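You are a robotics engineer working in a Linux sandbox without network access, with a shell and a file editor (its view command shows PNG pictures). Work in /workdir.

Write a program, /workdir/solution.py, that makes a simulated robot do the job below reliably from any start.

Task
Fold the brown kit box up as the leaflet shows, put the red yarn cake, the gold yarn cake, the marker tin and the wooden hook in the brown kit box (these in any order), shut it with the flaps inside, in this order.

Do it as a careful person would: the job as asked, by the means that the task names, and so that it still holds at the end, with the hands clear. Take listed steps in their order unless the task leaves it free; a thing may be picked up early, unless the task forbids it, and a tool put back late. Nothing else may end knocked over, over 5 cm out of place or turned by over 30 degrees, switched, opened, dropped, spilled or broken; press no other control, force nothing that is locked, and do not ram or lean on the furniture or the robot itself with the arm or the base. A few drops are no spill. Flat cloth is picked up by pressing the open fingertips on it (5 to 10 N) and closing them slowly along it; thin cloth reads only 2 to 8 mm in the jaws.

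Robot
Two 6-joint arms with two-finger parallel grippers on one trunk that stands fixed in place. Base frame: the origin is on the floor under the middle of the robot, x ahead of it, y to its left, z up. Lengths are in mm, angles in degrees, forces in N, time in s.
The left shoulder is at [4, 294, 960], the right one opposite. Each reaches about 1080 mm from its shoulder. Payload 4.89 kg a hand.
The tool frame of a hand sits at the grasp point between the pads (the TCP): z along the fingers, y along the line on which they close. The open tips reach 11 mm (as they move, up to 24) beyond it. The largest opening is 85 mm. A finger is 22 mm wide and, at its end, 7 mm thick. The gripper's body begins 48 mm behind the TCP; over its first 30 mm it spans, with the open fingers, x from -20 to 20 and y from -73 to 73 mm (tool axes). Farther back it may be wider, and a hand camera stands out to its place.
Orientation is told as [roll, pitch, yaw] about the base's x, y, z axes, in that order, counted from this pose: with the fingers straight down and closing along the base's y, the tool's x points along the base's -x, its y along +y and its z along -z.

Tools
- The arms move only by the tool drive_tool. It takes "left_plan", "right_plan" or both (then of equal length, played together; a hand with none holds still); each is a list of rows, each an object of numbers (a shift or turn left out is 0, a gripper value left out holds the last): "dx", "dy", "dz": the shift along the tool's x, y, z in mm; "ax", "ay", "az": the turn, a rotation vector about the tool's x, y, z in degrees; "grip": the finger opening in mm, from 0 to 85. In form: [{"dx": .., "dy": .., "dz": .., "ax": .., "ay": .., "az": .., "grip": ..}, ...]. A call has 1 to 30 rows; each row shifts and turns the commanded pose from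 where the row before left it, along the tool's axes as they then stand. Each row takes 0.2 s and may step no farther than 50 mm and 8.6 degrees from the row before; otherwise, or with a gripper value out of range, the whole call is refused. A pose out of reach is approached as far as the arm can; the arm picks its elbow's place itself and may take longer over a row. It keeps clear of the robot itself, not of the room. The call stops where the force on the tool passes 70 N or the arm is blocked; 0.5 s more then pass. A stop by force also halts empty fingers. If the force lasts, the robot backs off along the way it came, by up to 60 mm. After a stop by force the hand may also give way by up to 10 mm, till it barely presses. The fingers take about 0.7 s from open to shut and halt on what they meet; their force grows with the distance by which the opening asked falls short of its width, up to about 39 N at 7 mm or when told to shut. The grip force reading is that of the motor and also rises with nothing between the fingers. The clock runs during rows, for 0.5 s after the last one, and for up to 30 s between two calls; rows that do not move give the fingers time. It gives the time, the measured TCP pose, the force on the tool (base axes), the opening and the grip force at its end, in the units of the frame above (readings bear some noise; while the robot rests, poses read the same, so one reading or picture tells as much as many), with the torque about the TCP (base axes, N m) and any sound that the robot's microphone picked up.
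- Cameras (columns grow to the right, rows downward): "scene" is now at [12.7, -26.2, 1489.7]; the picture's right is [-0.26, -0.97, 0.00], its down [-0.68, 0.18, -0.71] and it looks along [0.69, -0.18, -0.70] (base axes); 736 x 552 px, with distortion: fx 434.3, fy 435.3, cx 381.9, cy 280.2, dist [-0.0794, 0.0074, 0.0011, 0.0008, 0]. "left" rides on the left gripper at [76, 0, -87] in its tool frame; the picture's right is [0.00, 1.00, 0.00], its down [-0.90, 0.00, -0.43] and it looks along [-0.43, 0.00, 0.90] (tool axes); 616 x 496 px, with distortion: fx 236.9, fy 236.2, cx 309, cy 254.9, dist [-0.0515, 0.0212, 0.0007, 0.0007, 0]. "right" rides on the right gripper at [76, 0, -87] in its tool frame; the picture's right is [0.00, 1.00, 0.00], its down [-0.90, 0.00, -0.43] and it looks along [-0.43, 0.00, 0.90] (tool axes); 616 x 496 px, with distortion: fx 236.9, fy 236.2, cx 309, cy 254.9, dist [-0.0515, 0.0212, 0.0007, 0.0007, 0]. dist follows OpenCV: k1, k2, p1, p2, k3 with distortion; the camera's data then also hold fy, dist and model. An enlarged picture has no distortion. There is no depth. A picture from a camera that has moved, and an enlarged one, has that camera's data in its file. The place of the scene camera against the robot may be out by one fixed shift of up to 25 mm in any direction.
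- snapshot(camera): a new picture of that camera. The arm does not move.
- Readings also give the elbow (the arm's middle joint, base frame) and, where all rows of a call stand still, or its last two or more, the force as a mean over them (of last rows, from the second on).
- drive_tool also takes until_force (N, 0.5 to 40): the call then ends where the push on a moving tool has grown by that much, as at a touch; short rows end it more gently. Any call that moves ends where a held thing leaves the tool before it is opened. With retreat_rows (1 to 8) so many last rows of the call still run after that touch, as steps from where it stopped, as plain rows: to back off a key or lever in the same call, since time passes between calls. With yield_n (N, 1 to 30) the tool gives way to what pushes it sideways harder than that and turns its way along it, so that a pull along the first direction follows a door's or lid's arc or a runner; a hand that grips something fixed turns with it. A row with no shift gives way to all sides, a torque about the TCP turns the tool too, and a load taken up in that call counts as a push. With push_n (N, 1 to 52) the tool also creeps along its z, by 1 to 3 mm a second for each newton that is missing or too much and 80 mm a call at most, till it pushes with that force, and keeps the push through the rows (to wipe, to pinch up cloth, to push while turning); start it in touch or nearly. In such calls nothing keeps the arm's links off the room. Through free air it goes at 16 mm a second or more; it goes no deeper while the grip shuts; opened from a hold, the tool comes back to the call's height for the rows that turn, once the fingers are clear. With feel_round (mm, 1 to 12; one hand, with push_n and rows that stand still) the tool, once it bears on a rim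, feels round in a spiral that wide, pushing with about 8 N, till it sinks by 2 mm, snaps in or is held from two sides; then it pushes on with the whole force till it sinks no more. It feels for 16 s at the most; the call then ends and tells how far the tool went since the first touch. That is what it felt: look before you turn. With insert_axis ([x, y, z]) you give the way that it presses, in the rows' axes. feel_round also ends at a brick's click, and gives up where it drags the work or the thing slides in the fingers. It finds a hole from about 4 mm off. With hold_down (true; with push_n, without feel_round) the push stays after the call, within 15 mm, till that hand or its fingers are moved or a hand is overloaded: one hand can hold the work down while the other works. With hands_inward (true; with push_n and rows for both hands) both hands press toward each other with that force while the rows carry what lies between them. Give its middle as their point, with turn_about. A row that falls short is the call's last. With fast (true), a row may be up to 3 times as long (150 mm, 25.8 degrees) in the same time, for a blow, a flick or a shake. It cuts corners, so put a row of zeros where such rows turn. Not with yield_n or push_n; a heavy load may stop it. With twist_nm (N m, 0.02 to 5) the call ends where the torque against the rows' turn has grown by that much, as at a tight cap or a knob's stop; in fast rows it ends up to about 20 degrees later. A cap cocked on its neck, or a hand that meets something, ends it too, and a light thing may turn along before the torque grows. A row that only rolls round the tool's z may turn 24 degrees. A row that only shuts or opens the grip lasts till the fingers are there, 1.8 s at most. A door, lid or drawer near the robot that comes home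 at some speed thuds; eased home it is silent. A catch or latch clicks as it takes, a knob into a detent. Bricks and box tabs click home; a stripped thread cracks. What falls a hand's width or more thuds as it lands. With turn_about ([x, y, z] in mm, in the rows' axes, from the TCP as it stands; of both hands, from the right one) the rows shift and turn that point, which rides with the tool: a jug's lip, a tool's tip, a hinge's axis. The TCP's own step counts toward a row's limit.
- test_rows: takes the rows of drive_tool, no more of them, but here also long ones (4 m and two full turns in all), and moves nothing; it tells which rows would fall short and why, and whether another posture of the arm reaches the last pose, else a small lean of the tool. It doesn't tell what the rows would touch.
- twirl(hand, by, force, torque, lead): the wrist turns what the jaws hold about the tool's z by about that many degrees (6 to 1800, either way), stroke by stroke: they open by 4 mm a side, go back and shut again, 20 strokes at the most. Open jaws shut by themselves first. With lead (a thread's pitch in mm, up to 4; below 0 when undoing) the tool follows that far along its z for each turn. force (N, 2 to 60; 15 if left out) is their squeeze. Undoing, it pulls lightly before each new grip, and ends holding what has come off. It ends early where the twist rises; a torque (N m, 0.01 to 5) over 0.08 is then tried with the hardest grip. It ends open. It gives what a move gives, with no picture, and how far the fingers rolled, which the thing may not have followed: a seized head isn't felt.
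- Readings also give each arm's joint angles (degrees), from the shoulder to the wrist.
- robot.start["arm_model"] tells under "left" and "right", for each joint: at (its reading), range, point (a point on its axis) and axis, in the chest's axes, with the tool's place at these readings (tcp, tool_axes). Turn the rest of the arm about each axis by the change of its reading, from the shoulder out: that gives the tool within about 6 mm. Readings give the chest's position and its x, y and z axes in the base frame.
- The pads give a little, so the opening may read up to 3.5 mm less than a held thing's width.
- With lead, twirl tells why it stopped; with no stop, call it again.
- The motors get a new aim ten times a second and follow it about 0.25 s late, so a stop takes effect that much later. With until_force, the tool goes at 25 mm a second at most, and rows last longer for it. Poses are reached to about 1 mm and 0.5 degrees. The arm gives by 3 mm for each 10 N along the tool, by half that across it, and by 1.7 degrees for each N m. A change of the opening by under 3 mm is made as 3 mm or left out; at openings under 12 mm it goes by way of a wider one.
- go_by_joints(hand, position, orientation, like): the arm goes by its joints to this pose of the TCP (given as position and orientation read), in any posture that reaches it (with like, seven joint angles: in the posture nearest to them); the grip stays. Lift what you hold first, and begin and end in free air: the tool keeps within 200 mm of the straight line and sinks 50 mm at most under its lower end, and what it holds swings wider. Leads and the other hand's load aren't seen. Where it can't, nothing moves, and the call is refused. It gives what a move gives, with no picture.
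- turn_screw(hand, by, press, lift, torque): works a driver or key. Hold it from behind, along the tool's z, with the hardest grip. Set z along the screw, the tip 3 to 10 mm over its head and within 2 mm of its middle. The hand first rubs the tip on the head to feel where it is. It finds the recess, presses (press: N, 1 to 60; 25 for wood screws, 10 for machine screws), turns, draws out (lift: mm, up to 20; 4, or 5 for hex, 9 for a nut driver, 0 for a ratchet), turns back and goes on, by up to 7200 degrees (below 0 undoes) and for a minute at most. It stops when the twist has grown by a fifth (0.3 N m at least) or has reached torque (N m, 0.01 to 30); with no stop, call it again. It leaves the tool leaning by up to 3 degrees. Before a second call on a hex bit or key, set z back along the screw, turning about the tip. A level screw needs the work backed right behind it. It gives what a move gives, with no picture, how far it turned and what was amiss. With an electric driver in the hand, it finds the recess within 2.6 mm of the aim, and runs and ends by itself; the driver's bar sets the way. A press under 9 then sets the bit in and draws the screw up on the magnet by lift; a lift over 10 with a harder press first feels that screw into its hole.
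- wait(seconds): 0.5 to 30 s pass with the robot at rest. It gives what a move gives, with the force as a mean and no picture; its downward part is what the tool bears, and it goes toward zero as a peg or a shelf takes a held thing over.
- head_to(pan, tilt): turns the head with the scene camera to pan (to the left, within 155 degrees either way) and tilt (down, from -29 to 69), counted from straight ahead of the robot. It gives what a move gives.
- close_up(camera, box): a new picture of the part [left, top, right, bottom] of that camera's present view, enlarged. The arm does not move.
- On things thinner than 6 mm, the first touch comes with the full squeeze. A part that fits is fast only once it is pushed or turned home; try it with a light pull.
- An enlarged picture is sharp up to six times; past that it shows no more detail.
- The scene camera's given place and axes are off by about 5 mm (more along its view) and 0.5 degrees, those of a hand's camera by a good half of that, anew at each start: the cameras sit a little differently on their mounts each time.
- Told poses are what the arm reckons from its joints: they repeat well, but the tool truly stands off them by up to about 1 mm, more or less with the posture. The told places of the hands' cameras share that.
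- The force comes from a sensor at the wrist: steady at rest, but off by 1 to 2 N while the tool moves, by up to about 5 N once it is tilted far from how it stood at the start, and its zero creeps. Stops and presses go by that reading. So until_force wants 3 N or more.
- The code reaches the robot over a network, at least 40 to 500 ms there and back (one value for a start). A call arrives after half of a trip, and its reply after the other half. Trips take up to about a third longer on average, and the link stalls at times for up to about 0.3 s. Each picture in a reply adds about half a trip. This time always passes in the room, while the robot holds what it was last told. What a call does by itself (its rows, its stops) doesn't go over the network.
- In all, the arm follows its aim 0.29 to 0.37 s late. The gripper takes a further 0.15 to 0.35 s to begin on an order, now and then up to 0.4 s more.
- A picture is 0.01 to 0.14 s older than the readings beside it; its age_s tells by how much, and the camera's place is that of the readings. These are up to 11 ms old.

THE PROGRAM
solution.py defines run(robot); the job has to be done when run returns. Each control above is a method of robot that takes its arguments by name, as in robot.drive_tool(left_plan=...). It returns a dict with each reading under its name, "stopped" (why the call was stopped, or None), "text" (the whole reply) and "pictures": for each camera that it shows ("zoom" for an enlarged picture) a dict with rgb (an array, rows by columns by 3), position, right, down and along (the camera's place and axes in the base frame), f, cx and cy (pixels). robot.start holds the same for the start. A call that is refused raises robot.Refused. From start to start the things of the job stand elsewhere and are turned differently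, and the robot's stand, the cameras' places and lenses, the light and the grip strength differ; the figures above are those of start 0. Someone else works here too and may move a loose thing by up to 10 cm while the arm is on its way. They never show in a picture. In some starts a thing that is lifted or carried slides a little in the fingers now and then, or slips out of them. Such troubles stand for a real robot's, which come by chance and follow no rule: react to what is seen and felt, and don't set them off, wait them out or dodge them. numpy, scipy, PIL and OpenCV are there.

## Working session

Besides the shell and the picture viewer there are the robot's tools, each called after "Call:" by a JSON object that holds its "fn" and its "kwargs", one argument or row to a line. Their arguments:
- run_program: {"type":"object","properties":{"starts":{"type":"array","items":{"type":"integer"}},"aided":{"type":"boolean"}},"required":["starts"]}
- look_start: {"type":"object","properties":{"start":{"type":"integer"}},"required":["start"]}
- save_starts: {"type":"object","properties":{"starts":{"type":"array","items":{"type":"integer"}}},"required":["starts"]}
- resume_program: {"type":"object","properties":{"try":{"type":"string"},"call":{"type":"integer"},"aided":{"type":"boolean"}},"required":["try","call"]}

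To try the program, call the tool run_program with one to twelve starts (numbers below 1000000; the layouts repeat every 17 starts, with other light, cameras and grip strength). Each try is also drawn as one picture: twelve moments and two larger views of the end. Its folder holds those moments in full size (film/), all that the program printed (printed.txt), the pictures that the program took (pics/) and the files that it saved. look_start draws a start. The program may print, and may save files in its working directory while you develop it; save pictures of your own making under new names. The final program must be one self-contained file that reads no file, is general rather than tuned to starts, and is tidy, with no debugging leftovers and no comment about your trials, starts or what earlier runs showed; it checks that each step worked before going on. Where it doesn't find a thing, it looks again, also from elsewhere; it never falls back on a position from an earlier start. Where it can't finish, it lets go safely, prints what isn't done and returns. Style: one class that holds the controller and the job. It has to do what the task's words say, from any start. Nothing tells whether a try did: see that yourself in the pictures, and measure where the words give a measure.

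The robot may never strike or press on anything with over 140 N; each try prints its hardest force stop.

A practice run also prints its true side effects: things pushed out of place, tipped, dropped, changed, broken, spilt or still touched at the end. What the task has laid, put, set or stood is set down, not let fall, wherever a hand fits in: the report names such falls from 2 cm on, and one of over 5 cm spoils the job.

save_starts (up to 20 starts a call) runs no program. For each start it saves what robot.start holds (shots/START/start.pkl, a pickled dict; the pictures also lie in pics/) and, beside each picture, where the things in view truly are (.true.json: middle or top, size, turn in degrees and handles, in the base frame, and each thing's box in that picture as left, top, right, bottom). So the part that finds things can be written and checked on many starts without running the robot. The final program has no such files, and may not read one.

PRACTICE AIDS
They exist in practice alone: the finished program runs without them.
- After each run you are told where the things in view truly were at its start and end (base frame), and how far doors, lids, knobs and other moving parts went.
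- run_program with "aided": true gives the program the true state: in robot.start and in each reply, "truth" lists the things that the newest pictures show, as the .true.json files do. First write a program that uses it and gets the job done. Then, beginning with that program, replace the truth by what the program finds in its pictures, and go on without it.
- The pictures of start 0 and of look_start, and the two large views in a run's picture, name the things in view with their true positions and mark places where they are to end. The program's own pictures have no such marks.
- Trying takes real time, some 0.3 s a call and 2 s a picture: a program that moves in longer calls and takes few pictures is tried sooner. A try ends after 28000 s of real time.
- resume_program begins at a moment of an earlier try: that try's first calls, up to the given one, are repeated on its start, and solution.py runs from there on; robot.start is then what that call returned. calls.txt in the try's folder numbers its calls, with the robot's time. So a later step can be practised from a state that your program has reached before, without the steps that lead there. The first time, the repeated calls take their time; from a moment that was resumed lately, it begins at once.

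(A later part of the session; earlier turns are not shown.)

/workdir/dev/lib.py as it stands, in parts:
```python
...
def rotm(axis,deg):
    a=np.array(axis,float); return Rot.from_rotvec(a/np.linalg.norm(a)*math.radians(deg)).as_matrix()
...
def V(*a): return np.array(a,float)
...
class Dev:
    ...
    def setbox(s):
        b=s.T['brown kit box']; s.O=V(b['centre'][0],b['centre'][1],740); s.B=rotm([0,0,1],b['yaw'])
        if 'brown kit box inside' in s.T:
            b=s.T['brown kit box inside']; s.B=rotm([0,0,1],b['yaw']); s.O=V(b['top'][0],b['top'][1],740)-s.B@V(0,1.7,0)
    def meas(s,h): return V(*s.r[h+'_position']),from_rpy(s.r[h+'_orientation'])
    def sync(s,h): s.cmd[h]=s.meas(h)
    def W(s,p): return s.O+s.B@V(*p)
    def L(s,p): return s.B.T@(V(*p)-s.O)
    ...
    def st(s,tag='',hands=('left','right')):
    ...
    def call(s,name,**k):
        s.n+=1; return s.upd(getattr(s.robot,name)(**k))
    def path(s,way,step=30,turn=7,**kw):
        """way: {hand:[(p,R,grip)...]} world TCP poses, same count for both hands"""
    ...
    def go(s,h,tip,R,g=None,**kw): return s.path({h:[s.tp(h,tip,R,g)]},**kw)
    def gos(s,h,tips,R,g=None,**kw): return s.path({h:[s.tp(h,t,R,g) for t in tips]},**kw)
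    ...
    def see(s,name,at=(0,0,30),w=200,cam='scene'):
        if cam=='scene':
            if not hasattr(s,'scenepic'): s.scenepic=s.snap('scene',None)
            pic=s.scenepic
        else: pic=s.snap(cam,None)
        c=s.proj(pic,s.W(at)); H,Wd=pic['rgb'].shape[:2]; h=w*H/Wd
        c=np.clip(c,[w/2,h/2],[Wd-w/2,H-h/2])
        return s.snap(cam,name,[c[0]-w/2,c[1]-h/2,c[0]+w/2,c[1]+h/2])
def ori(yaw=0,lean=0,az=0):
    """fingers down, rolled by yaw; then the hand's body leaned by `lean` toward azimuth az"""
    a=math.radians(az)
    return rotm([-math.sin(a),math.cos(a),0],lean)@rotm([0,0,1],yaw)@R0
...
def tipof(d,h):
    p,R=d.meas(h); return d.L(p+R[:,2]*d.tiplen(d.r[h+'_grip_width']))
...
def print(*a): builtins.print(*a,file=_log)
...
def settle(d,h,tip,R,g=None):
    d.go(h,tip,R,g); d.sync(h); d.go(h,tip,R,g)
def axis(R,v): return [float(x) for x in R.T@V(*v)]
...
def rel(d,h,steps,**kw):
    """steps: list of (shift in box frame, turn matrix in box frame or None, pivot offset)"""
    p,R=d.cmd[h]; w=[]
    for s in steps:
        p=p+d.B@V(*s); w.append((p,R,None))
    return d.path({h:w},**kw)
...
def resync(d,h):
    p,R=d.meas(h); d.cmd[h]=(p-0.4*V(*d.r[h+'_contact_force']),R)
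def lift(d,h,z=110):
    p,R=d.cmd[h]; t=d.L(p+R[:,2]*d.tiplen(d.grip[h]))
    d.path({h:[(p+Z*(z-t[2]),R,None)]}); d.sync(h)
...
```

Call:
{"fn": "resume_program", "kwargs": {
  "try": "015_start6",
  "call": 44,
  "aided": true
}}

```text
start 6: the program ran to its end; ended at 136 s after 33 calls; force stops 0; side effects: kit box is still touched; picture: runs/019_start6/film.png
truly, at the start (base frame, mm): brown kit box middle [768.0, -53.0, 741.0], turned -4.0 degrees; yarn cake middle [612.0, -308.0, 756.0], turned -72.0 degrees; brown kit box inside top [768.0, -51.0, 743.0], turned -4.0 degrees; yarn cake middle [903.0, -375.0, 756.0], turned 109.0 degrees; marker tin middle [777.0, -304.0, 749.0], turned -22.0 degrees; wooden hook middle [745.0, -465.0, 748.0], turned 100.0 degrees; brown kit box left back ear middle [653.0, 56.0, 741.0], turned to 0.0 degrees (shut 90.0, open 0.0); brown kit box left side middle [646.0, -45.0, 741.0], turned to 0.0 degrees (shut 90.0, open 0.0); brown kit box left lid wing middle [669.0, 156.0, 741.0], turned to 0.0 degrees (shut 90.0, open 0.0); brown kit box back wall middle [774.0, 49.0, 741.0], turned to -0.0 degrees (shut 90.0, open 0.0); brown kit box left front ear middle [639.0, -147.0, 741.0], turned to -0.0 degrees (shut 90.0, open 0.0); brown kit box lid middle [780.0, 146.0, 741.0], turned to 0.0 degrees (shut 90.0, open 0.0); brown kit box inner wall middle [758.0, -212.0, 741.0], turned to -0.0 degrees (shut 90.0, open 0.0); brown kit box lid flap middle [786.0, 238.0, 741.0], turned to 0.0 degrees (shut 90.0, open 0.0); brown kit box front wall middle [761.0, -155.0, 741.0], turned to -0.0 degrees (shut 90.0, open 0.0); crown band middle [686.0, -745.0, 774.0], turned -90.0 degrees
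truly, at the end (base frame, mm): brown kit box middle [689.0, 46.0, 741.0], turned -6.0 degrees; yarn cake middle [612.0, -308.0, 756.0], turned -72.0 degrees; brown kit box inside top [689.0, 47.0, 743.0], turned -6.0 degrees; yarn cake middle [903.0, -375.0, 756.0], turned 109.0 degrees; marker tin middle [777.0, -304.0, 749.0], turned -22.0 degrees; wooden hook middle [745.0, -465.0, 748.0], turned 100.0 degrees; brown kit box back wall middle [699.0, 147.0, 742.0], turned to 0.3 degrees (shut 90.0, open 0.0); brown kit box front wall middle [679.0, -56.0, 742.0], turned to 0.1 degrees (shut 90.0, open 0.0); brown kit box left front ear middle [591.0, -29.0, 778.0], turned to 69.4 degrees (shut 90.0, open 0.0); brown kit box right front ear middle [770.0, -45.0, 779.0], turned to 72.6 degrees (shut 90.0, open 0.0); brown kit box wall top middle [676.0, -85.0, 742.0], turned to 0.0 degrees (shut 90.0, open 0.0); brown kit box left back ear middle [588.0, 158.0, 762.0], turned to -0.2 degrees (shut 90.0, open 0.0); brown kit box right back ear middle [811.0, 136.0, 762.0], turned to -1.3 degrees (shut 90.0, open 0.0); brown kit box inner wall middle [674.0, -113.0, 742.0], turned to 0.1 degrees (shut 90.0, open 0.0); brown kit box right side middle [800.0, 35.0, 762.0], turned to 53.6 degrees (shut 90.0, open 0.0); brown kit box left side middle [578.0, 57.0, 762.0], turned to 53.0 degrees (shut 90.0, open 0.0)
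truly, parts that move: brown kit box left back ear turns from 90 (shut) to 0 (open) degrees: 0 at the start, -0.2 to 0 on the way, -0.2 at the end; brown kit box left side turns from 90 (shut) to 0 (open) degrees: 0 at the start, 0 to 53 on the way, 53 at the end; brown kit box left lid wing turns from 90 (shut) to 0 (open) degrees: 0 at the start, 0 to 0 on the way, 0 at the end; brown kit box back wall turns from 90 (shut) to 0 (open) degrees: -0 at the start, -0 to 0.3 on the way, 0.3 at the end; brown kit box left front ear turns from 90 (shut) to 0 (open) degrees: -0 at the start, -0 to 69.5 on the way, 69.4 at the end; brown kit box lid turns from 90 (shut) to 0 (open) degrees: 0 at the start, -0.3 to 0 on the way, -0.3 at the end; brown kit box inner wall turns from 90 (shut) to 0 (open) degrees: -0 at the start, -0 to 7.1 on the way, 0.1 at the end; brown kit box lid flap turns from 90 (shut) to 0 (open) degrees: 0 at the start, 0 to 0 on the way, 0 at the end
```

```bash
cd /workdir; ./pr
```

```text
runs/019_start6
[8] push t=99 R tip[-0.2 -195.8 1. ] F[-0.1 -8.4 2.2] g0 -6 LS=53 RS=54 LF=70 RB=-1
[9] lift10 t=101 R tip[0. -194.8 12.6] F[0.5 -8.9 0.3] g0 -6 LS=53 RS=54 LF=70 RB=-1 FW=4 WT=3 IW=3
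[10] lift8 t=103 R tip[0. -192.5 24.7] F[0.3 -6. 0. ] g0 -6 LS=53 RS=54 LF=70 RB=-1 FW=8 WT=6 IW=5
[11] lift6 t=105 R tip[0. -188.6 37. ] F[0.4 -4.1 -0.7] g0 -6 LS=53 RS=54 LF=70 RF=73 RB=-1 FW=12 WT=8 IW=7
[12] lift5 t=107 R tip[-0. -176.8 50.3] F[0.2 0.2 -0.3] g0 -6 LS=53 RS=54 LF=69 RF=73 RB=-1
[13] fw38 t=108 R tip[-0.4 -170.4 65.4] F[0.4 0.3 0.1] g0 -6 LS=53 RS=54 LF=69 RF=73 RB=-1
[14] fw48 t=110 R tip[-0. -158.1 79. ] F[0.1 -0.2 0.1] g0 -6 LS=53 RS=54 LF=69 RF=73 RB=-1
[15] fw58 t=111 R tip[0. -144.5 89.4] F[0.3 -0.2 -0.2] g0 -6 LS=53 RS=54 LF=69 RF=73 RB=-1
[16] fw70 t=112 R tip[-0.2 -123.8 96.7] F[0.4 -0.3 0.1] g0 -6 LS=53 RS=54 LF=69 RF=73 RB=-1
[17] fw80 t=114 R tip[-0.2 -106. 98.9] F[-0.1 -0.3 0.2] g0 -6 LS=53 RS=54 LF=69 RF=73 RB=-1
[18] fw90 t=115 R tip[-0.3 -87.3 98.9] F[0. -0.3 0.2] g0 -6 LS=53 RS=54 LF=69 RF=73 RB=-1
[19] turned t=118 R tip[0. -98.8 92.2] F[0.2 0.1 0.4] g0 -6 LS=53 RS=54 LF=69 RF=73 RB=-1
[22] open t=122 R tip[-0.2 -114.9 92.2] F[0. -0.1 0.4] g40 -6 LS=53 RS=54 LF=69 RF=73 RB=-1
[23] roll0 t=124 R tip[-0.4 -104.1 94.7] F[-0.1 -0.3 0.2] g40 -6 LS=53 RS=54 LF=69 RF=73 RB=-1
[25] roll10 t=125 R tip[0.2 -97.5 93.9] F[-0.3 -0. 0.5] g40 -6 LS=53 RS=54 LF=69 RF=73 RB=-1
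[26] roll20 t=126 R tip[-0.1 -90. 92.9] F[-0.2 -0.4 0.2] g40 -6 LS=53 RS=54 LF=69 RF=73 RB=-1
[27] roll35 t=128 R tip[0.1 -79.9 88.2] F[-0.1 -0.2 0.5] g40 -6 LS=53 RS=54 LF=69 RF=73 RB=-1
[29] roll50 t=130 R tip[0.6 -72. 80.6] F[0. -0.1 0.5] g40 -6 LS=53 RS=54 LF=69 RF=73 RB=-1
[30] roll65 t=132 R tip[0.3 -65.1 72.4] F[0.2 0. 0.1] g40 -6 LS=53 RS=54 LF=69 RF=73 RB=-1
[31] roll80 t=133 R tip[0.4 -62.3 62.9] F[-0.2 -0.4 0.3] g40 -6 LS=53 RS=54 LF=69 RF=73 RB=-1
[32] roll90 t=135 R tip[1.2 -61.2 54.1] F[-0.5 -0.1 0.2] g40 -6 LS=53 RS=54 LF=69 RF=73 RB=-1
```

```bash
cd /workdir; cat >> dev/lib.py <<'E'
def catch(d,h,hinge,n,L,yaw,N,deep=.7,to=30,end=65,tag=''):
    n=V(*n,0); hinge=V(*hinge,1.5); az=math.degrees(math.atan2(-n[1],-n[0]))
    R=ori(yaw,6,az); off=n*11+Z*1.1
    def P(s,z): return hinge+n*s+Z*(z-1.5)+off
    d.go(h,P(L+7,90),R,0); settle(d,h,P(L+7,6),R)
    d.go(h,P(L+7,-deep),R); d.go(h,P(L+2,-deep),R)
    kw=dict(push_n=N,insert_axis=axis(R,-n))
    rel(d,h,[(0,0,0)]*4,**kw); d.st('push',[h])
    s0=(tipof(d,h)-off-hinge)@n-L
    H=L*math.sin(math.radians(to)); zs=np.linspace(0,H,min(30,math.ceil(H/2.5))+1)
    back=np.diff((1.25 if L>60 else 1)*(L-np.sqrt(L*L-zs**2)))
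    rel(d,h,[Z*zs[1]-n*b for b in back],**kw); d.st('lift',[h]); resync(d,h)
    p,Q=d.cmd[h]; e=d.L(p+Q[:,2]*24)-off-hinge-n*s0
    r0=math.hypot(e@n,e[2]); a0=math.degrees(math.atan2(e[2],e@n))
    def at(phi,r): a=math.radians(phi); return P(s0+r*math.cos(a),1.5+r*math.sin(a))
    d.gos(h,[at(p,r0) for p in np.linspace(a0,end,6)[1:]],R); d.st(f'arc r0={r0:.1f} s0={s0:.1f}',[h])
    d.gos(h,[at(end-10,r0),at(end-20,r0),at(end-25,L+15),at(end-25,L+15)+Z*20],R); d.st('rel',[h])
    return s0
E
cat > dev/e6.py <<'E'
def run(robot):
    d=Dev(robot)
    d.see('s',(0,-30,30),170); d.setbox()
    h='right'
    catch(d,h,(0,-76.5),(0,-1),107.7,90,9.5,to=35)
    R=ori(0); G=40; L=107.7
    def at(phi):
        a=math.radians(phi); return V(0,-76.5-L*math.cos(a)-1.5-13-G/2,1.5+L*math.sin(a)-13)
    d.go(h,at(15)+V(0,-10,70),R,G); d.go(h,at(15)+V(0,-10,0),R)
    for p in (25,45,60,75,90):
        d.gos(h,[at(p-7),at(p)],R); d.st(f'fw{p}',[h])
    for a in (0,10,20,35,50,65,80,90):
        r=42; t=math.radians(a)
        c=V(0,-76.5+r*math.sin(t)-1.5*math.cos(t),52.5+r*math.cos(t)+1.5*math.sin(t))
        d.go(h,c+V(0,-6.5-G/2,0),R); d.st(f'roll{a}',[h])
        if a in(0,35): d.see(f'a{a}',(0,-30,30),170)
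    d.see('b',(0,-30,30),170)
E
./mk e6.py
```

```text
(no output)
```

Call:
{"fn": "resume_program", "kwargs": {
  "try": "015_start6",
  "call": 44,
  "aided": true
}}

```text
start 6: the program ran to its end; ended at 133 s after 29 calls; force stops 0; side effects: kit box is still touched; picture: runs/020_start6/film.png
truly, at the start (base frame, mm): brown kit box middle [768.0, -53.0, 741.0], turned -4.0 degrees; yarn cake middle [612.0, -308.0, 756.0], turned -72.0 degrees; brown kit box inside top [768.0, -51.0, 743.0], turned -4.0 degrees; yarn cake middle [903.0, -375.0, 756.0], turned 109.0 degrees; marker tin middle [777.0, -304.0, 749.0], turned -22.0 degrees; wooden hook middle [745.0, -465.0, 748.0], turned 100.0 degrees; brown kit box left back ear middle [653.0, 56.0, 741.0], turned to 0.0 degrees (shut 90.0, open 0.0); brown kit box left side middle [646.0, -45.0, 741.0], turned to 0.0 degrees (shut 90.0, open 0.0); brown kit box left lid wing middle [669.0, 156.0, 741.0], turned to 0.0 degrees (shut 90.0, open 0.0); brown kit box back wall middle [774.0, 49.0, 741.0], turned to -0.0 degrees (shut 90.0, open 0.0); brown kit box left front ear middle [639.0, -147.0, 741.0], turned to -0.0 degrees (shut 90.0, open 0.0); brown kit box lid middle [780.0, 146.0, 741.0], turned to 0.0 degrees (shut 90.0, open 0.0); brown kit box inner wall middle [758.0, -212.0, 741.0], turned to -0.0 degrees (shut 90.0, open 0.0); brown kit box lid flap middle [786.0, 238.0, 741.0], turned to 0.0 degrees (shut 90.0, open 0.0); brown kit box front wall middle [761.0, -155.0, 741.0], turned to -0.0 degrees (shut 90.0, open 0.0); crown band middle [686.0, -745.0, 774.0], turned -90.0 degrees
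truly, at the end (base frame, mm): brown kit box middle [689.0, 45.0, 741.0], turned -6.0 degrees; yarn cake middle [612.0, -308.0, 756.0], turned -72.0 degrees; brown kit box inside top [689.0, 47.0, 743.0], turned -6.0 degrees; yarn cake middle [903.0, -375.0, 756.0], turned 109.0 degrees; marker tin middle [777.0, -304.0, 749.0], turned -22.0 degrees; wooden hook middle [745.0, -465.0, 748.0], turned 100.0 degrees; brown kit box back wall middle [699.0, 147.0, 741.0], turned to 0.3 degrees (shut 90.0, open 0.0); brown kit box front wall middle [679.0, -56.0, 742.0], turned to 0.9 degrees (shut 90.0, open 0.0); brown kit box left front ear middle [592.0, -29.0, 778.0], turned to 69.4 degrees (shut 90.0, open 0.0); brown kit box right front ear middle [770.0, -45.0, 779.0], turned to 72.6 degrees (shut 90.0, open 0.0); brown kit box wall top middle [676.0, -85.0, 742.0], turned to -0.5 degrees (shut 90.0, open 0.0); brown kit box left back ear middle [588.0, 158.0, 762.0], turned to -0.2 degrees (shut 90.0, open 0.0); brown kit box right back ear middle [811.0, 136.0, 762.0], turned to -1.3 degrees (shut 90.0, open 0.0); brown kit box inner wall middle [674.0, -113.0, 742.0], turned to -0.7 degrees (shut 90.0, open 0.0); brown kit box right side middle [801.0, 34.0, 762.0], turned to 53.6 degrees (shut 90.0, open 0.0); brown kit box left side middle [578.0, 56.0, 762.0], turned to 53.0 degrees (shut 90.0, open 0.0)
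truly, parts that move: brown kit box left back ear turns from 90 (shut) to 0 (open) degrees: 0 at the start, -0.2 to 0 on the way, -0.2 at the end; brown kit box left side turns from 90 (shut) to 0 (open) degrees: 0 at the start, 0 to 53 on the way, 53 at the end; brown kit box left lid wing turns from 90 (shut) to 0 (open) degrees: 0 at the start, 0 to 0 on the way, 0 at the end; brown kit box back wall turns from 90 (shut) to 0 (open) degrees: -0 at the start, -0 to 0.3 on the way, 0.3 at the end; brown kit box left front ear turns from 90 (shut) to 0 (open) degrees: -0 at the start, -0 to 69.5 on the way, 69.4 at the end; brown kit box lid turns from 90 (shut) to 0 (open) degrees: 0 at the start, -0.3 to 0 on the way, -0.3 at the end; brown kit box inner wall turns from 90 (shut) to 0 (open) degrees: -0 at the start, -0.7 to -0 on the way, -0.7 at the end; brown kit box lid flap turns from 90 (shut) to 0 (open) degrees: 0 at the start, 0 to 0 on the way, 0 at the end
```

```bash
cd /workdir; ./pr
```

```text
runs/020_start6
[8] push t=99 R tip[-0.1 -195.8 0.8] F[-0.2 -8.1 2.2] g0 -6 LS=53 RS=54 LF=70 RB=-1
[9] lift t=105 R tip[0.2 -158.7 62.7] F[-0.1 -0. -0.3] g0 -6 LS=53 RS=54 LF=69 RF=73 RB=-1 FW=1 IW=-1
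[10] arc r0=92.8 s0=0.6 t=107 R tip[-0.8 -127.3 86.2] F[0.3 0. -0.2] g0 -6 LS=53 RS=54 LF=69 RF=73 RB=-1 FW=1 IW=-1
[11] rel t=109 R tip[-0. -182.8 100.9] F[0.1 0. -0.1] g0 -6 LS=53 RS=54 LF=69 RB=-1 FW=1 IW=-1
[14] fw25 t=117 R tip[0.7 -209.6 34. ] F[-0.2 -0.2 0. ] g40 -6 LS=53 RS=54 LF=69 RB=-1 FW=1 IW=-1
[15] fw45 t=118 R tip[0.6 -188.1 65. ] F[-0.1 -0.5 0.1] g40 -6 LS=53 RS=54 LF=69 RB=-1 FW=1 IW=-1
[16] fw60 t=120 R tip[-0.1 -165.3 82.3] F[-0.1 -0.3 -0.4] g40 -6 LS=53 RS=54 LF=69 RF=73 RB=-1 FW=1 IW=-1
[17] fw75 t=121 R tip[0.1 -139.9 92.8] F[-0.1 -0.8 -0.2] g40 -6 LS=53 RS=54 LF=69 RF=73 RB=-1 FW=1 IW=-1
[18] fw90 t=122 R tip[0.8 -112.4 96. ] F[0. -0.2 0. ] g40 -6 LS=53 RS=54 LF=69 RF=73 RB=-1 FW=1 IW=-1
[19] roll0 t=124 R tip[0.4 -105.5 94.4] F[-0.4 -0.2 0.1] g40 -6 LS=53 RS=54 LF=69 RF=73 RB=-1 FW=1 IW=-1
[21] roll10 t=125 R tip[0.2 -98.1 94.1] F[-0.1 0.2 0.3] g40 -6 LS=53 RS=54 LF=69 RF=73 RB=-1 FW=1 IW=-1
[22] roll20 t=126 R tip[0.8 -90.8 92.8] F[-0. -0.6 0. ] g40 -6 LS=53 RS=54 LF=69 RF=73 RB=-1 FW=1 IW=-1
[23] roll35 t=128 R tip[-0. -81.2 87.5] F[-0.3 -0.1 0.3] g40 -6 LS=53 RS=54 LF=69 RF=73 RB=-1 FW=1 IW=-1
[25] roll50 t=130 R tip[0.7 -72.4 80.8] F[0.2 0. 0.5] g40 -6 LS=53 RS=54 LF=69 RF=73 RB=-1 FW=1 IW=-1
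[26] roll65 t=130 R tip[0.4 -66.9 71.9] F[-0.1 -0. 0.1] g40 -6 LS=53 RS=54 LF=69 RF=73 RB=-1 FW=1 IW=-1
[27] roll80 t=132 R tip[0.3 -62.8 61.3] F[-0.1 -0.4 0.2] g40 -6 LS=53 RS=54 LF=69 RF=73 RB=-1 FW=1 IW=-1
[28] roll90 t=133 R tip[-0. -62. 53.9] F[0.2 0. 0.2] g40 -6 LS=53 RS=54 LF=69 RF=73 RB=-1 FW=1 IW=-1
```

```bash
cd /workdir; cat > dev/e6.py <<'E'
def run(robot):
    d=Dev(robot)
    d.see('s',(0,-30,30),170); d.setbox()
    h='right'; L=107.7; deep=.7
    n=V(0,-1,0); hinge=V(0,-76.5,1.5)
    R=ori(90,6,90); off=n*11+Z*1.1
    def P(s,z): return hinge+n*s+Z*(z-1.5)+off
    d.go(h,P(L+7,90),R,0); settle(d,h,P(L+7,6),R)
    d.go(h,P(L+7,-deep),R); d.go(h,P(L+2,-deep),R)
    kw=dict(push_n=9.5,insert_axis=axis(R,-n))
    rel(d,h,[(0,0,0)]*4,**kw); d.st('push',[h])
    for k in range(14):
        rel(d,h,[Z*2.5-n*.1*k]*2,**kw); d.st('lift',[h])
        if k==8: d.see('a',(0,-170,30),100)
        if (d.B.T@d.r['right_contact_force'])[1]>-1: break
E
./mk e6.py
```

```text
(no output)
```

Call:
{"fn": "resume_program", "kwargs": {
  "try": "015_start6",
  "call": 44,
  "aided": true
}}

```text
start 6: the program ran to its end; ended at 113 s after 19 calls; force stops 0; side effects: kit box is still touched; picture: runs/021_start6/film.png
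truly, at the start (base frame, mm): brown kit box middle [768.0, -53.0, 741.0], turned -4.0 degrees; yarn cake middle [612.0, -308.0, 756.0], turned -72.0 degrees; brown kit box inside top [768.0, -51.0, 743.0], turned -4.0 degrees; yarn cake middle [903.0, -375.0, 756.0], turned 109.0 degrees; marker tin middle [777.0, -304.0, 749.0], turned -22.0 degrees; wooden hook middle [745.0, -465.0, 748.0], turned 100.0 degrees; brown kit box left back ear middle [653.0, 56.0, 741.0], turned to 0.0 degrees (shut 90.0, open 0.0); brown kit box left side middle [646.0, -45.0, 741.0], turned to 0.0 degrees (shut 90.0, open 0.0); brown kit box left lid wing middle [669.0, 156.0, 741.0], turned to 0.0 degrees (shut 90.0, open 0.0); brown kit box back wall middle [774.0, 49.0, 741.0], turned to -0.0 degrees (shut 90.0, open 0.0); brown kit box left front ear middle [639.0, -147.0, 741.0], turned to -0.0 degrees (shut 90.0, open 0.0); brown kit box lid middle [780.0, 146.0, 741.0], turned to 0.0 degrees (shut 90.0, open 0.0); brown kit box inner wall middle [758.0, -212.0, 741.0], turned to -0.0 degrees (shut 90.0, open 0.0); brown kit box lid flap middle [786.0, 238.0, 741.0], turned to 0.0 degrees (shut 90.0, open 0.0); brown kit box front wall middle [761.0, -155.0, 741.0], turned to -0.0 degrees (shut 90.0, open 0.0); crown band middle [686.0, -745.0, 774.0], turned -90.0 degrees
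truly, at the end (base frame, mm): brown kit box middle [689.0, 46.0, 741.0], turned -6.0 degrees; yarn cake middle [612.0, -308.0, 756.0], turned -72.0 degrees; brown kit box inside top [690.0, 48.0, 743.0], turned -6.0 degrees; yarn cake middle [903.0, -375.0, 756.0], turned 109.0 degrees; marker tin middle [777.0, -304.0, 749.0], turned -22.0 degrees; wooden hook middle [745.0, -465.0, 748.0], turned 100.0 degrees; brown kit box back wall middle [699.0, 148.0, 741.0], turned to 0.3 degrees (shut 90.0, open 0.0); brown kit box inner wall middle [674.0, -113.0, 742.0], turned to -0.9 degrees (shut 90.0, open 0.0); brown kit box wall top middle [676.0, -85.0, 742.0], turned to -0.8 degrees (shut 90.0, open 0.0); brown kit box front wall middle [679.0, -56.0, 742.0], turned to 1.0 degrees (shut 90.0, open 0.0); brown kit box left back ear middle [588.0, 158.0, 762.0], turned to -0.2 degrees (shut 90.0, open 0.0); brown kit box right back ear middle [811.0, 136.0, 761.0], turned to -1.3 degrees (shut 90.0, open 0.0); brown kit box right side middle [801.0, 35.0, 762.0], turned to 53.6 degrees (shut 90.0, open 0.0); brown kit box left side middle [578.0, 57.0, 762.0], turned to 53.0 degrees (shut 90.0, open 0.0); brown kit box left front ear middle [592.0, -28.0, 778.0], turned to 69.4 degrees (shut 90.0, open 0.0); brown kit box right front ear middle [770.0, -44.0, 779.0], turned to 72.6 degrees (shut 90.0, open 0.0)
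truly, parts that move: brown kit box left back ear turns from 90 (shut) to 0 (open) degrees: 0 at the start, -0.2 to 0 on the way, -0.2 at the end; brown kit box left side turns from 90 (shut) to 0 (open) degrees: 0 at the start, 0 to 53 on the way, 53 at the end; brown kit box left lid wing turns from 90 (shut) to 0 (open) degrees: 0 at the start, 0 to 0 on the way, 0 at the end; brown kit box back wall turns from 90 (shut) to 0 (open) degrees: -0 at the start, -0 to 0.3 on the way, 0.3 at the end; brown kit box left front ear turns from 90 (shut) to 0 (open) degrees: -0 at the start, -0 to 69.5 on the way, 69.4 at the end; brown kit box lid turns from 90 (shut) to 0 (open) degrees: 0 at the start, -0.2 to 0 on the way, -0.2 at the end; brown kit box inner wall turns from 90 (shut) to 0 (open) degrees: -0 at the start, -0.9 to 10.4 on the way, -0.9 at the end; brown kit box lid flap turns from 90 (shut) to 0 (open) degrees: 0 at the start, 0 to 0 on the way, 0 at the end
```

```bash
cd /workdir; ./pr
```

```text
runs/021_start6
[8] push t=99 R tip[-0.6 -195.5 1. ] F[0.3 -10.4 2.3] g0 -6 LS=53 RS=54 LF=70 RB=-1
[9] lift t=101 R tip[-0.5 -195.8 4.7] F[0.8 -9.5 0.2] g0 -6 LS=53 RS=54 LF=70 RB=-1 FW=1 WT=1 IW=1
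[10] lift t=102 R tip[-0.5 -195. 9.2] F[0.5 -9.4 0.2] g0 -6 LS=53 RS=54 LF=70 RB=-1 FW=2 WT=2 IW=2
[11] lift t=103 R tip[-0.6 -194.3 14.9] F[-0.1 -9. 0.1] g0 -6 LS=53 RS=54 LF=70 RB=-1 FW=4 WT=4 IW=3
[12] lift t=104 R tip[-0.6 -193.4 20. ] F[-0.1 -7.5 0.1] g0 -6 LS=53 RS=54 LF=70 RB=-1 FW=6 WT=5 IW=4
[13] lift t=106 R tip[-0.8 -192.1 24.6] F[-0.8 -7.7 0.2] g0 -6 LS=53 RS=54 LF=70 RB=-1 FW=7 WT=6 IW=6
[14] lift t=107 R tip[-0.6 -190.6 30.4] F[0. -5.9 0.6] g0 -6 LS=53 RS=54 LF=70 RB=-1 FW=9 WT=8 IW=7
[15] lift t=108 R tip[-0.4 -189.1 34.5] F[0.5 -6.2 0.8] g0 -6 LS=53 RS=54 LF=70 RF=73 RB=-1 FW=10 WT=9 IW=8
[16] lift t=110 R tip[-0.6 -186.6 40.1] F[-0.3 -6.6 1.4] g0 -6 LS=53 RS=54 LF=70 RF=73 RB=-1 FW=13 WT=10 IW=9
[17] lift t=111 R tip[-0.5 -183.9 45.6] F[-0. -6.4 0.7] g0 box[1. 0.1 -0. ] -6 LS=53 RS=54 LF=70 RF=73 RB=-1 FW=14 WT=12 IW=10
[19] lift t=113 R tip[-0.6 -179.2 50.7] F[0.3 -0.2 0.2] g0 box[0.9 1.1 -0. ] -6 LS=53 RS=54 LF=69 RF=73 RB=-1 FW=1 WT=-1 IW=-1
```

```bash
cd /workdir; cat >> dev/lib.py <<'E'
def pose(d,at,R,pt,g=None):
    """world TCP pose that puts the tool point pt at the box-frame point at"""
    Rw=d.B@R; return (d.W(at)-Rw@V(*pt),Rw,g)
def point(d,h,pt,cmd=False):
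    p,R=d.cmd[h] if cmd else d.meas(h); return d.L(p+R@V(*pt))
def gait(d,h):
    L=107.7; G=40; n=V(0,-1,0); hinge=V(0,-76.5,1.5)
    # ori(90): tool x -> -v, tool y -> -u.  The card is met by the -x face.
    A=V(-11,26.5,21.5); Bp=V(-11,-26.5,21.5)
    base=ori(90,4,90); R=rotm(Z,-6)@base
    def P(s,z): return V(-26.5,-76.5-s,z)
    go=lambda w,**k:d.path({h:w},**k)
    go([pose(d,P(L+7,90),R,A,G)]); go([pose(d,P(L+7,6),R,A)]); d.sync(h); go([pose(d,P(L+7,6),R,A)])
    go([pose(d,P(L+7,-.7),R,A)]); go([pose(d,P(L+2,-.7),R,A)])
    def kw(N): return dict(push_n=N,insert_axis=axis(d.B.T@d.cmd[h][1],-n))
    def rep(t): d.st(f'{t} A{point(d,h,A)} B{point(d,h,Bp)}',[h])
    rel(d,h,[(0,0,0)]*4,**kw(9)); rep('push')
    rel(d,h,[Z*2.5-n*.12*k for k in range(8)],**kw(9)); rep('lift')
    a=point(d,h,A,True); R1=rotm((0,1,0),15)@R
    go([pose(d,a,R1,A)],turn=3); rep('roll')
    R2=rotm(Z,6)@R1; R3=rotm(Z,12)@R1
    b=pose(d,a,R2,A); b2=d.L(b[0]+b[1]@Bp)
    go([b,pose(d,b2,R3,Bp)],turn=2); rep('yaw')
    for k in range(5):
        rel(d,h,[Z*3-n*(.9+.5*k)]*4,**kw(5.5)); rep('lift')
    resync(d,h); b=point(d,h,Bp,True); R=d.B.T@d.cmd[h][1]
    def at(phi): a=math.radians(phi); return V(b[0],-76.5-L*math.cos(a)-1.5,1.5+L*math.sin(a)-13)
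    for p in (60,75,88): go([pose(d,at(p),R,Bp)],step=10); rep(f'fw{p}')
E
cat > dev/e6.py <<'E'
def run(robot):
    d=Dev(robot)
    d.see('s',(0,-30,30),170); d.setbox()
    gait(d,'right')
    d.see('a',(0,-30,30),170)
E
./mk e6.py; python3 - <<'E'
exec(open('/workdir/dev/lib.py').read().split('_log=')[0])
base=ori(90,4,90); R=rotm([0,0,1],-6)@base; A=V(-11,26.5,21.5); B=V(-11,-26.5,21.5)
print(R@A,R@B); R1=rotm((0,1,0),15)@R; print(R1@B-R1@A); print(rotm([0,0,1],12)@R1@(B-A))
E
```

```text
[-25.4  12.2 -22.2] [ 27.3   6.7 -22.2]
[ 50.9  -5.5 -13.6]
[ 51.    5.2 -13.6]
```

Call:
{"fn": "resume_program", "kwargs": {
  "try": "015_start6",
  "call": 44,
  "aided": true
}}

```text
start 6: the program ran to its end; ended at 119 s after 20 calls; force stops 0; side effects: kit box is still touched; kit box inner is still touched; picture: runs/022_start6/film.png
truly, at the start (base frame, mm): brown kit box middle [768.0, -53.0, 741.0], turned -4.0 degrees; yarn cake middle [612.0, -308.0, 756.0], turned -72.0 degrees; brown kit box inside top [768.0, -51.0, 743.0], turned -4.0 degrees; yarn cake middle [903.0, -375.0, 756.0], turned 109.0 degrees; marker tin middle [777.0, -304.0, 749.0], turned -22.0 degrees; wooden hook middle [745.0, -465.0, 748.0], turned 100.0 degrees; brown kit box left back ear middle [653.0, 56.0, 741.0], turned to 0.0 degrees (shut 90.0, open 0.0); brown kit box left side middle [646.0, -45.0, 741.0], turned to 0.0 degrees (shut 90.0, open 0.0); brown kit box left lid wing middle [669.0, 156.0, 741.0], turned to 0.0 degrees (shut 90.0, open 0.0); brown kit box back wall middle [774.0, 49.0, 741.0], turned to -0.0 degrees (shut 90.0, open 0.0); brown kit box left front ear middle [639.0, -147.0, 741.0], turned to -0.0 degrees (shut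 90.0, open 0.0); brown kit box lid middle [780.0, 146.0, 741.0], turned to 0.0 degrees (shut 90.0, open 0.0); brown kit box inner wall middle [758.0, -212.0, 741.0], turned to -0.0 degrees (shut 90.0, open 0.0); brown kit box lid flap middle [786.0, 238.0, 741.0], turned to 0.0 degrees (shut 90.0, open 0.0); brown kit box front wall middle [761.0, -155.0, 741.0], turned to -0.0 degrees (shut 90.0, open 0.0); crown band middle [686.0, -745.0, 774.0], turned -90.0 degrees
truly, at the end (base frame, mm): brown kit box middle [689.0, 46.0, 741.0], turned -6.0 degrees; yarn cake middle [612.0, -308.0, 756.0], turned -72.0 degrees; brown kit box inside top [689.0, 47.0, 743.0], turned -6.0 degrees; yarn cake middle [903.0, -375.0, 756.0], turned 109.0 degrees; marker tin middle [777.0, -304.0, 749.0], turned -22.0 degrees; wooden hook middle [745.0, -465.0, 748.0], turned 100.0 degrees; brown kit box inner wall middle [681.0, -36.0, 824.0], turned to 7.3 degrees (shut 90.0, open 0.0); brown kit box back wall middle [699.0, 147.0, 741.0], turned to 0.2 degrees (shut 90.0, open 0.0); brown kit box wall top middle [681.0, -39.0, 795.0], turned to 8.2 degrees (shut 90.0, open 0.0); brown kit box front wall middle [681.0, -35.0, 767.0], turned to 80.7 degrees (shut 90.0, open 0.0); brown kit box left back ear middle [588.0, 158.0, 762.0], turned to -0.2 degrees (shut 90.0, open 0.0); brown kit box right back ear middle [811.0, 136.0, 761.0], turned to -1.3 degrees (shut 90.0, open 0.0); brown kit box right front ear middle [769.0, -39.0, 779.0], turned to 83.6 degrees (shut 90.0, open 0.0); brown kit box left front ear middle [594.0, -22.0, 779.0], turned to 83.6 degrees (shut 90.0, open 0.0); brown kit box right side middle [800.0, 35.0, 762.0], turned to 53.6 degrees (shut 90.0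, open 0.0); brown kit box left side middle [578.0, 57.0, 762.0], turned to 53.0 degrees (shut 90.0, open 0.0)
truly, parts that move: brown kit box left back ear turns from 90 (shut) to 0 (open) degrees: 0 at the start, -0.2 to 0 on the way, -0.2 at the end; brown kit box left side turns from 90 (shut) to 0 (open) degrees: 0 at the start, 0 to 53 on the way, 53 at the end; brown kit box left lid wing turns from 90 (shut) to 0 (open) degrees: 0 at the start, 0 to 0 on the way, 0 at the end; brown kit box back wall turns from 90 (shut) to 0 (open) degrees: -0 at the start, -0 to 0.2 on the way, 0.2 at the end; brown kit box left front ear turns from 90 (shut) to 0 (open) degrees: -0 at the start, -0 to 83.6 on the way, 83.6 at the end; brown kit box lid turns from 90 (shut) to 0 (open) degrees: 0 at the start, -0.2 to 0 on the way, -0.2 at the end; brown kit box inner wall turns from 90 (shut) to 0 (open) degrees: -0 at the start, -0 to 10 on the way, 7.3 at the end; brown kit box lid flap turns from 90 (shut) to 0 (open) degrees: 0 at the start, 0 to 0 on the way, 0 at the end
```

```bash
cd /workdir; ./pr
```

```text
runs/022_start6
[8] push A[-26.3 -184.6 0.7] B[26.4 -189.9 0.7] t=99 R tip[-1. -198.2 1.6] F[-0.3 -6.1 5.2] g40 -6 LS=53 RS=54 LF=70 RB=-1
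[9] lift A[-26.6 -182.6 18.3] B[26.1 -187.9 18.3] t=101 R tip[-1.3 -196.2 19.1] F[0.8 -7.5 0.4] g40 -6 LS=53 RS=54 LF=70 RB=-1 FW=5 WT=4 IW=4
[10] roll A[-26.6 -182.1 19.2] B[24.3 -187.6 5.4] t=103 R tip[-2. -195.8 13.3] F[1.2 -8.9 0.9] g40 -6 LS=53 RS=54 RF=73 RB=-1 FW=5 WT=5 IW=4
[11] yaw A[-26.2 -187.8 18.8] B[24.7 -183.4 5. ] t=106 R tip[0.5 -196.5 12.9] F[2. -9.6 0.7] g40 -6 LS=53 RS=54 RF=73 RB=-1 FW=4 WT=5 IW=5
[12] lift A[-26.1 -186. 30.6] B[24.8 -181.1 16.9] t=107 R tip[0.6 -194.4 24.7] F[2.5 -3.9 -0.8] g40 -6 LS=53 RS=54 RF=73 RB=-1 FW=10 WT=6 IW=5
[13] lift A[-26.8 -181.7 42. ] B[24.1 -176.9 28.1] t=109 R tip[-0.1 -190.2 36. ] F[0.9 -4.8 -0.6] g40 -6 LS=53 RS=54 RF=73 RB=-1 FW=14 WT=9 IW=8
[14] lift A[-26.5 -176.1 54.9] B[24.4 -171.1 41.2] t=111 R tip[0.3 -184.5 49. ] F[0.2 -2.2 -1.2] g40 -6 LS=53 RS=54 LF=70 RF=73 RB=-1 FW=20 WT=10 IW=8
[15] lift A[-26.8 -169.5 67.1] B[24.2 -164.5 53.4] t=112 R tip[-0. -177.9 61.2] F[2. -2.6 -1.4] g40 -6 LS=53 RS=54 LF=70 RF=73 RB=-1 FW=27 WT=9 IW=8
[16] lift A[-26.6 -162. 78.6] B[24.4 -157.1 64.9] t=114 R tip[0.2 -170.4 72.7] F[0.9 -2.4 -1. ] g40 -6 LS=53 RS=54 LF=69 RF=73 RB=-1 FW=33 WT=9 IW=8
[17] fw60 A[-26.5 -138.3 97.8] B[24.5 -133.4 84.2] t=116 R tip[0.3 -146.7 92. ] F[0.8 -5. 3.4] g40 -6 LS=53 RS=54 LF=69 RF=73 RB=-1 FW=48 WT=11 IW=10
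[18] fw75 A[-26.9 -111.9 107. ] B[24.1 -106.9 93.3] t=117 R tip[-0.1 -120.3 101.1] F[0.8 -2.6 1.2] g40 -6 LS=53 RS=54 LF=73 RF=74 RB=-1 FW=66 WT=10 IW=9
[19] fw88 A[-27.1 -87.4 110.2] B[23.9 -82.4 96.5] t=118 R tip[-0.3 -95.8 104.3] F[1.8 -2.4 -0.1] g40 -6 LS=53 RS=54 LF=84 RF=84 RB=-1 FW=80 WT=8 IW=8
```

```bash
cd /workdir; tail -4 runs/022_start6/calls.txt; cat > dev/e6.py <<'E'
def run(robot):
    d=Dev(robot)
    d.see('s',(0,-30,30),170); d.setbox()
    h='right'; R=ori(0); G=40; L=107.7
    d.grip[h]=40
    d.go(h,(0,-150,110),d.B.T@d.cmd[h][1]); d.st('back',[h])
    def at(phi):
        a=math.radians(phi); return V(0,-76.5-L*math.cos(a)-1.5-13-G/2,1.5+L*math.sin(a)-13)
    d.go(h,(0,-210,110),R); d.go(h,at(35),R); d.st('behind',[h])
    for p in (60,75,90):
        d.gos(h,[at(p-7),at(p)],R); d.st(f'fw{p}',[h])
    for a in (0,10,20,35,50,65,80,90):
        r=42; t=math.radians(a)
        c=V(0,-76.5+r*math.sin(t)-1.5*math.cos(t),52.5+r*math.cos(t)+1.5*math.sin(t))
        d.go(h,c+V(0,-6.5-G/2,0),R); d.st(f'roll{a}',[h])
        if a in(0,35): d.see(f'a{a}',(0,-30,30),170)
    d.see('b',(0,-30,30),170)
E
./mk e6.py
```

```text
61 115.5 s drive_tool
62 117.0 s drive_tool
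63 118.5 s drive_tool
64 118.8 s close_up
```

Call:
{"fn": "resume_program", "kwargs": {
  "try": "022_start6",
  "call": 63,
  "aided": true
}}

```text
start 6: the program ran to its end; ended at 141 s after 19 calls; force stops 0; side effects: kit box is still touched; kit box inner is still touched; picture: runs/023_start6/film.png
truly, at the start (base frame, mm): brown kit box middle [768.0, -53.0, 741.0], turned -4.0 degrees; yarn cake middle [612.0, -308.0, 756.0], turned -72.0 degrees; brown kit box inside top [768.0, -51.0, 743.0], turned -4.0 degrees; yarn cake middle [903.0, -375.0, 756.0], turned 109.0 degrees; marker tin middle [777.0, -304.0, 749.0], turned -22.0 degrees; wooden hook middle [745.0, -465.0, 748.0], turned 100.0 degrees; brown kit box left back ear middle [653.0, 56.0, 741.0], turned to 0.0 degrees (shut 90.0, open 0.0); brown kit box left side middle [646.0, -45.0, 741.0], turned to 0.0 degrees (shut 90.0, open 0.0); brown kit box left lid wing middle [669.0, 156.0, 741.0], turned to 0.0 degrees (shut 90.0, open 0.0); brown kit box back wall middle [774.0, 49.0, 741.0], turned to -0.0 degrees (shut 90.0, open 0.0); brown kit box left front ear middle [639.0, -147.0, 741.0], turned to -0.0 degrees (shut 90.0, open 0.0); brown kit box lid middle [780.0, 146.0, 741.0], turned to 0.0 degrees (shut 90.0, open 0.0); brown kit box inner wall middle [758.0, -212.0, 741.0], turned to -0.0 degrees (shut 90.0, open 0.0); brown kit box lid flap middle [786.0, 238.0, 741.0], turned to 0.0 degrees (shut 90.0, open 0.0); brown kit box front wall middle [761.0, -155.0, 741.0], turned to -0.0 degrees (shut 90.0, open 0.0); crown band middle [686.0, -745.0, 774.0], turned -90.0 degrees
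truly, at the end (base frame, mm): brown kit box middle [689.0, 46.0, 741.0], turned -6.0 degrees; yarn cake middle [612.0, -308.0, 756.0], turned -72.0 degrees; brown kit box inside top [690.0, 47.0, 743.0], turned -6.0 degrees; yarn cake middle [903.0, -375.0, 756.0], turned 109.0 degrees; marker tin middle [777.0, -304.0, 749.0], turned -22.0 degrees; wooden hook middle [745.0, -465.0, 748.0], turned 100.0 degrees; brown kit box wall top middle [684.0, -4.0, 789.0], turned to 17.9 degrees (shut 90.0, open 0.0); brown kit box inner wall middle [687.0, 19.0, 806.0], turned to 10.2 degrees (shut 90.0, open 0.0); brown kit box back wall middle [699.0, 148.0, 741.0], turned to 0.3 degrees (shut 90.0, open 0.0); brown kit box front wall middle [683.0, -19.0, 764.0], turned to 117.6 degrees (shut 90.0, open 0.0); brown kit box left front ear middle [583.0, 9.0, 769.0], turned to 153.9 degrees (shut 90.0, open 0.0); brown kit box right front ear middle [787.0, -11.0, 769.0], turned to 155.2 degrees (shut 90.0, open 0.0); brown kit box left back ear middle [587.0, 158.0, 761.0], turned to -0.2 degrees (shut 90.0, open 0.0); brown kit box right back ear middle [812.0, 136.0, 761.0], turned to -1.2 degrees (shut 90.0, open 0.0); brown kit box right side middle [801.0, 35.0, 762.0], turned to 51.4 degrees (shut 90.0, open 0.0); brown kit box left side middle [577.0, 57.0, 761.0], turned to 50.9 degrees (shut 90.0, open 0.0)
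truly, parts that move: brown kit box left back ear turns from 90 (shut) to 0 (open) degrees: 0 at the start, -0.2 to 0 on the way, -0.2 at the end; brown kit box left side turns from 90 (shut) to 0 (open) degrees: 0 at the start, 0 to 54.4 on the way, 50.9 at the end; brown kit box left lid wing turns from 90 (shut) to 0 (open) degrees: 0 at the start, 0 to 0 on the way, 0 at the end; brown kit box back wall turns from 90 (shut) to 0 (open) degrees: -0 at the start, -0 to 0.3 on the way, 0.3 at the end; brown kit box left front ear turns from 90 (shut) to 0 (open) degrees: -0 at the start, -0 to 153.9 on the way, 153.9 at the end; brown kit box lid turns from 90 (shut) to 0 (open) degrees: 0 at the start, -0.2 to 0 on the way, -0.2 at the end; brown kit box inner wall turns from 90 (shut) to 0 (open) degrees: -0 at the start, -0 to 12.9 on the way, 10.2 at the end; brown kit box lid flap turns from 90 (shut) to 0 (open) degrees: 0 at the start, 0 to 0 on the way, 0 at the end
```

```bash
cd /workdir; ./pr
```

```text
runs/023_start6
[3] back t=121 R tip[0.1 -149.8 109.3] F[0.9 -0.1 -0.1] g40 -6 LS=53 RS=54 RF=74 RB=-1 FW=40 WT=1 IW=1
[5] behind t=126 R tip[-0.6 -198.7 50. ] F[-0.1 -0. 0.1] g40 -6 LS=53 RS=54 LF=70 RB=-1 FW=40 WT=1 IW=1
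[6] fw60 t=128 R tip[0.1 -164.8 81.5] F[0.8 -1. 0.1] g40 -6 LS=53 RS=54 LF=70 RF=74 RB=-1 FW=58 WT=2 IW=2
[7] fw75 t=129 R tip[-0.1 -138.8 92.3] F[-0.4 -1.8 0.8] g40 -6 LS=53 RS=54 LF=78 RF=78 RB=-1 FW=72 WT=4 IW=4
[8] fw90 t=130 R tip[-0.2 -111.6 95.4] F[-0.1 -1.6 -0.1] g40 -6 LS=53 RS=54 LF=87 RF=87 RB=-1 FW=86 WT=5 IW=5
[9] roll0 t=131 R tip[0.3 -104.6 94.6] F[0.2 -1.6 0.9] g40 -6 LS=53 RS=54 LF=91 RF=91 RB=-1 FW=89 WT=5 IW=5
[11] roll10 t=133 R tip[-0.1 -97.7 93.7] F[0.3 -1.8 0.3] g40 -6 LS=53 RS=54 LF=97 RF=97 RB=-1 FW=93 WT=6 IW=5
[12] roll20 t=134 R tip[0.3 -90.2 92.6] F[-0.5 -1.6 1. ] g40 -6 LS=54 RS=54 LF=103 RF=103 RB=-1 FW=97 WT=6 IW=5
[13] roll35 t=135 R tip[-0.5 -80.5 88. ] F[0.3 -2.1 2.1] g40 -6 LS=54 RS=55 LF=112 RF=112 RB=-1 FW=102 WT=7 IW=6
[15] roll50 t=137 R tip[0.5 -72.1 81.8] F[-0.9 -2.1 3.6] g40 box[1. 0.1 -0. ] -6 LS=54 RS=55 LF=119 RF=118 RB=-1 FW=105 WT=12 IW=10
[16] roll65 t=138 R tip[0.4 -65.6 73.6] F[0.6 -1.2 5.3] g40 box[1. 0.1 -0. ] -6 LS=53 RS=54 LF=128 RF=128 RB=-1 FW=108 WT=17 IW=13
[17] roll80 t=139 R tip[1.2 -61.4 64.2] F[0.1 -0.7 6.1] g41 ERR3 box[1. 0.1 -0. ] -6 LS=52 RS=54 LF=145 RF=147 RB=-1 FW=114 WT=18 IW=11
[18] roll90 t=140 R tip[0.9 -60.6 58. ] F[0.7 -0.4 7.9] g42 ERR4 box[1. 0.1 -0. ] -6 LS=52 RS=53 LF=154 RF=155 RB=-1 FW=117 WT=18 IW=10
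```

```bash
cd /workdir; cat >> dev/lib.py <<'E'
def sidepath(hinge,n,L,R=None):
    n=V(*n,0); hinge=V(*hinge,1.5)
    def at(phi,r=None):
        a=math.radians(phi)
        if phi<=96: s,z=L*math.cos(a)+1.5*math.sin(a),L*math.sin(a)-12
        else: r=r or L-12; s,z=r*math.cos(a)+1.5*math.sin(a),r*math.sin(a)-1.5*math.cos(a)
        return hinge+n*(s+11)+Z*z
    return at
E
cat > dev/e7.py <<'E'
def run(robot):
    d=Dev(robot)
    d.see('s',(0,-30,30),170); d.setbox()
    h='right'; R=ori(0); at=sidepath((-96.5,0),(-1,0),51.5)
    lift(d,h,110); d.go(h,at(30)+Z*90,R); d.go(h,at(30),R)
    for top,w in ((135,0),(135,0),(135,25),(150,0),(165,0)):
        d.gos(h,[at(p) for p in (45,60,75,90)],R); d.st('90',[h])
        d.gos(h,[at(p) for p in np.linspace(100,top,5)],R); d.st('top',[h])
        if w: d.call('wait',seconds=w); d.st('wait',[h])
        d.gos(h,[at(p) for p in list(np.linspace(top-10,100,4))+[90,80,70,60,50,40]],R); d.st('rel',[h])
    d.call('wait',seconds=20); d.st('wait',[h])
E
./mk e7.py
```

```text
(no output)
```

Call:
{"fn": "resume_program", "kwargs": {
  "try": "015_start6",
  "call": 30,
  "aided": true
}}

```text
start 6: the program ran to its end; ended at 147 s after 22 calls; force stops 0; side effects: kit box is still touched; picture: runs/024_start6/film.png
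truly, at the start (base frame, mm): brown kit box middle [768.0, -53.0, 741.0], turned -4.0 degrees; yarn cake middle [612.0, -308.0, 756.0], turned -72.0 degrees; brown kit box inside top [768.0, -51.0, 743.0], turned -4.0 degrees; yarn cake middle [903.0, -375.0, 756.0], turned 109.0 degrees; marker tin middle [777.0, -304.0, 749.0], turned -22.0 degrees; wooden hook middle [745.0, -465.0, 748.0], turned 100.0 degrees; brown kit box left back ear middle [653.0, 56.0, 741.0], turned to 0.0 degrees (shut 90.0, open 0.0); brown kit box left side middle [646.0, -45.0, 741.0], turned to 0.0 degrees (shut 90.0, open 0.0); brown kit box left lid wing middle [669.0, 156.0, 741.0], turned to 0.0 degrees (shut 90.0, open 0.0); brown kit box back wall middle [774.0, 49.0, 741.0], turned to -0.0 degrees (shut 90.0, open 0.0); brown kit box left front ear middle [639.0, -147.0, 741.0], turned to -0.0 degrees (shut 90.0, open 0.0); brown kit box lid middle [780.0, 146.0, 741.0], turned to 0.0 degrees (shut 90.0, open 0.0); brown kit box inner wall middle [758.0, -212.0, 741.0], turned to -0.0 degrees (shut 90.0, open 0.0); brown kit box lid flap middle [786.0, 238.0, 741.0], turned to 0.0 degrees (shut 90.0, open 0.0); brown kit box front wall middle [761.0, -155.0, 741.0], turned to -0.0 degrees (shut 90.0, open 0.0); crown band middle [686.0, -745.0, 774.0], turned -90.0 degrees
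truly, at the end (base frame, mm): brown kit box middle [690.0, 45.0, 741.0], turned -6.0 degrees; yarn cake middle [612.0, -308.0, 756.0], turned -72.0 degrees; brown kit box inside top [690.0, 47.0, 743.0], turned -6.0 degrees; yarn cake middle [903.0, -375.0, 756.0], turned 109.0 degrees; marker tin middle [777.0, -304.0, 749.0], turned -22.0 degrees; wooden hook middle [745.0, -465.0, 748.0], turned 100.0 degrees; brown kit box back wall middle [700.0, 147.0, 741.0], turned to 0.3 degrees (shut 90.0, open 0.0); brown kit box left side middle [591.0, 55.0, 767.0], turned to 84.1 degrees (shut 90.0, open 0.0); brown kit box left back ear middle [589.0, 155.0, 766.0], turned to -23.4 degrees (shut 90.0, open 0.0); brown kit box left front ear middle [570.0, -44.0, 766.0], turned to -23.4 degrees (shut 90.0, open 0.0); brown kit box right back ear middle [805.0, 136.0, 765.0], turned to -1.2 degrees (shut 90.0, open 0.0); brown kit box right side middle [795.0, 35.0, 765.0], turned to 68.9 degrees (shut 90.0, open 0.0); brown kit box lid middle [709.0, 244.0, 742.0], turned to -0.3 degrees (shut 90.0, open 0.0); brown kit box front wall middle [680.0, -57.0, 742.0], turned to -0.0 degrees (shut 90.0, open 0.0); brown kit box right lid wing middle [820.0, 236.0, 742.0], turned to 0.4 degrees (shut 90.0, open 0.0); brown kit box left lid wing middle [598.0, 258.0, 742.0], turned to 0.5 degrees (shut 90.0, open 0.0)
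truly, parts that move: brown kit box left back ear turns from 90 (shut) to 0 (open) degrees: 0 at the start, -28.1 to 0.3 on the way, -23.4 at the end; brown kit box left side turns from 90 (shut) to 0 (open) degrees: 0 at the start, 0 to 147.9 on the way, 84.1 at the end; brown kit box left lid wing turns from 90 (shut) to 0 (open) degrees: 0 at the start, 0 to 0.5 on the way, 0.5 at the end; brown kit box back wall turns from 90 (shut) to 0 (open) degrees: -0 at the start, -0 to 0.3 on the way, 0.3 at the end; brown kit box left front ear turns from 90 (shut) to 0 (open) degrees: -0 at the start, -28.1 to -0 on the way, -23.4 at the end; brown kit box lid turns from 90 (shut) to 0 (open) degrees: 0 at the start, -0.3 to 0 on the way, -0.3 at the end; brown kit box inner wall turns from 90 (shut) to 0 (open) degrees: -0 at the start, -0 to -0 on the way, -0 at the end; brown kit box lid flap turns from 90 (shut) to 0 (open) degrees: 0 at the start, 0 to 0 on the way, 0 at the end
```

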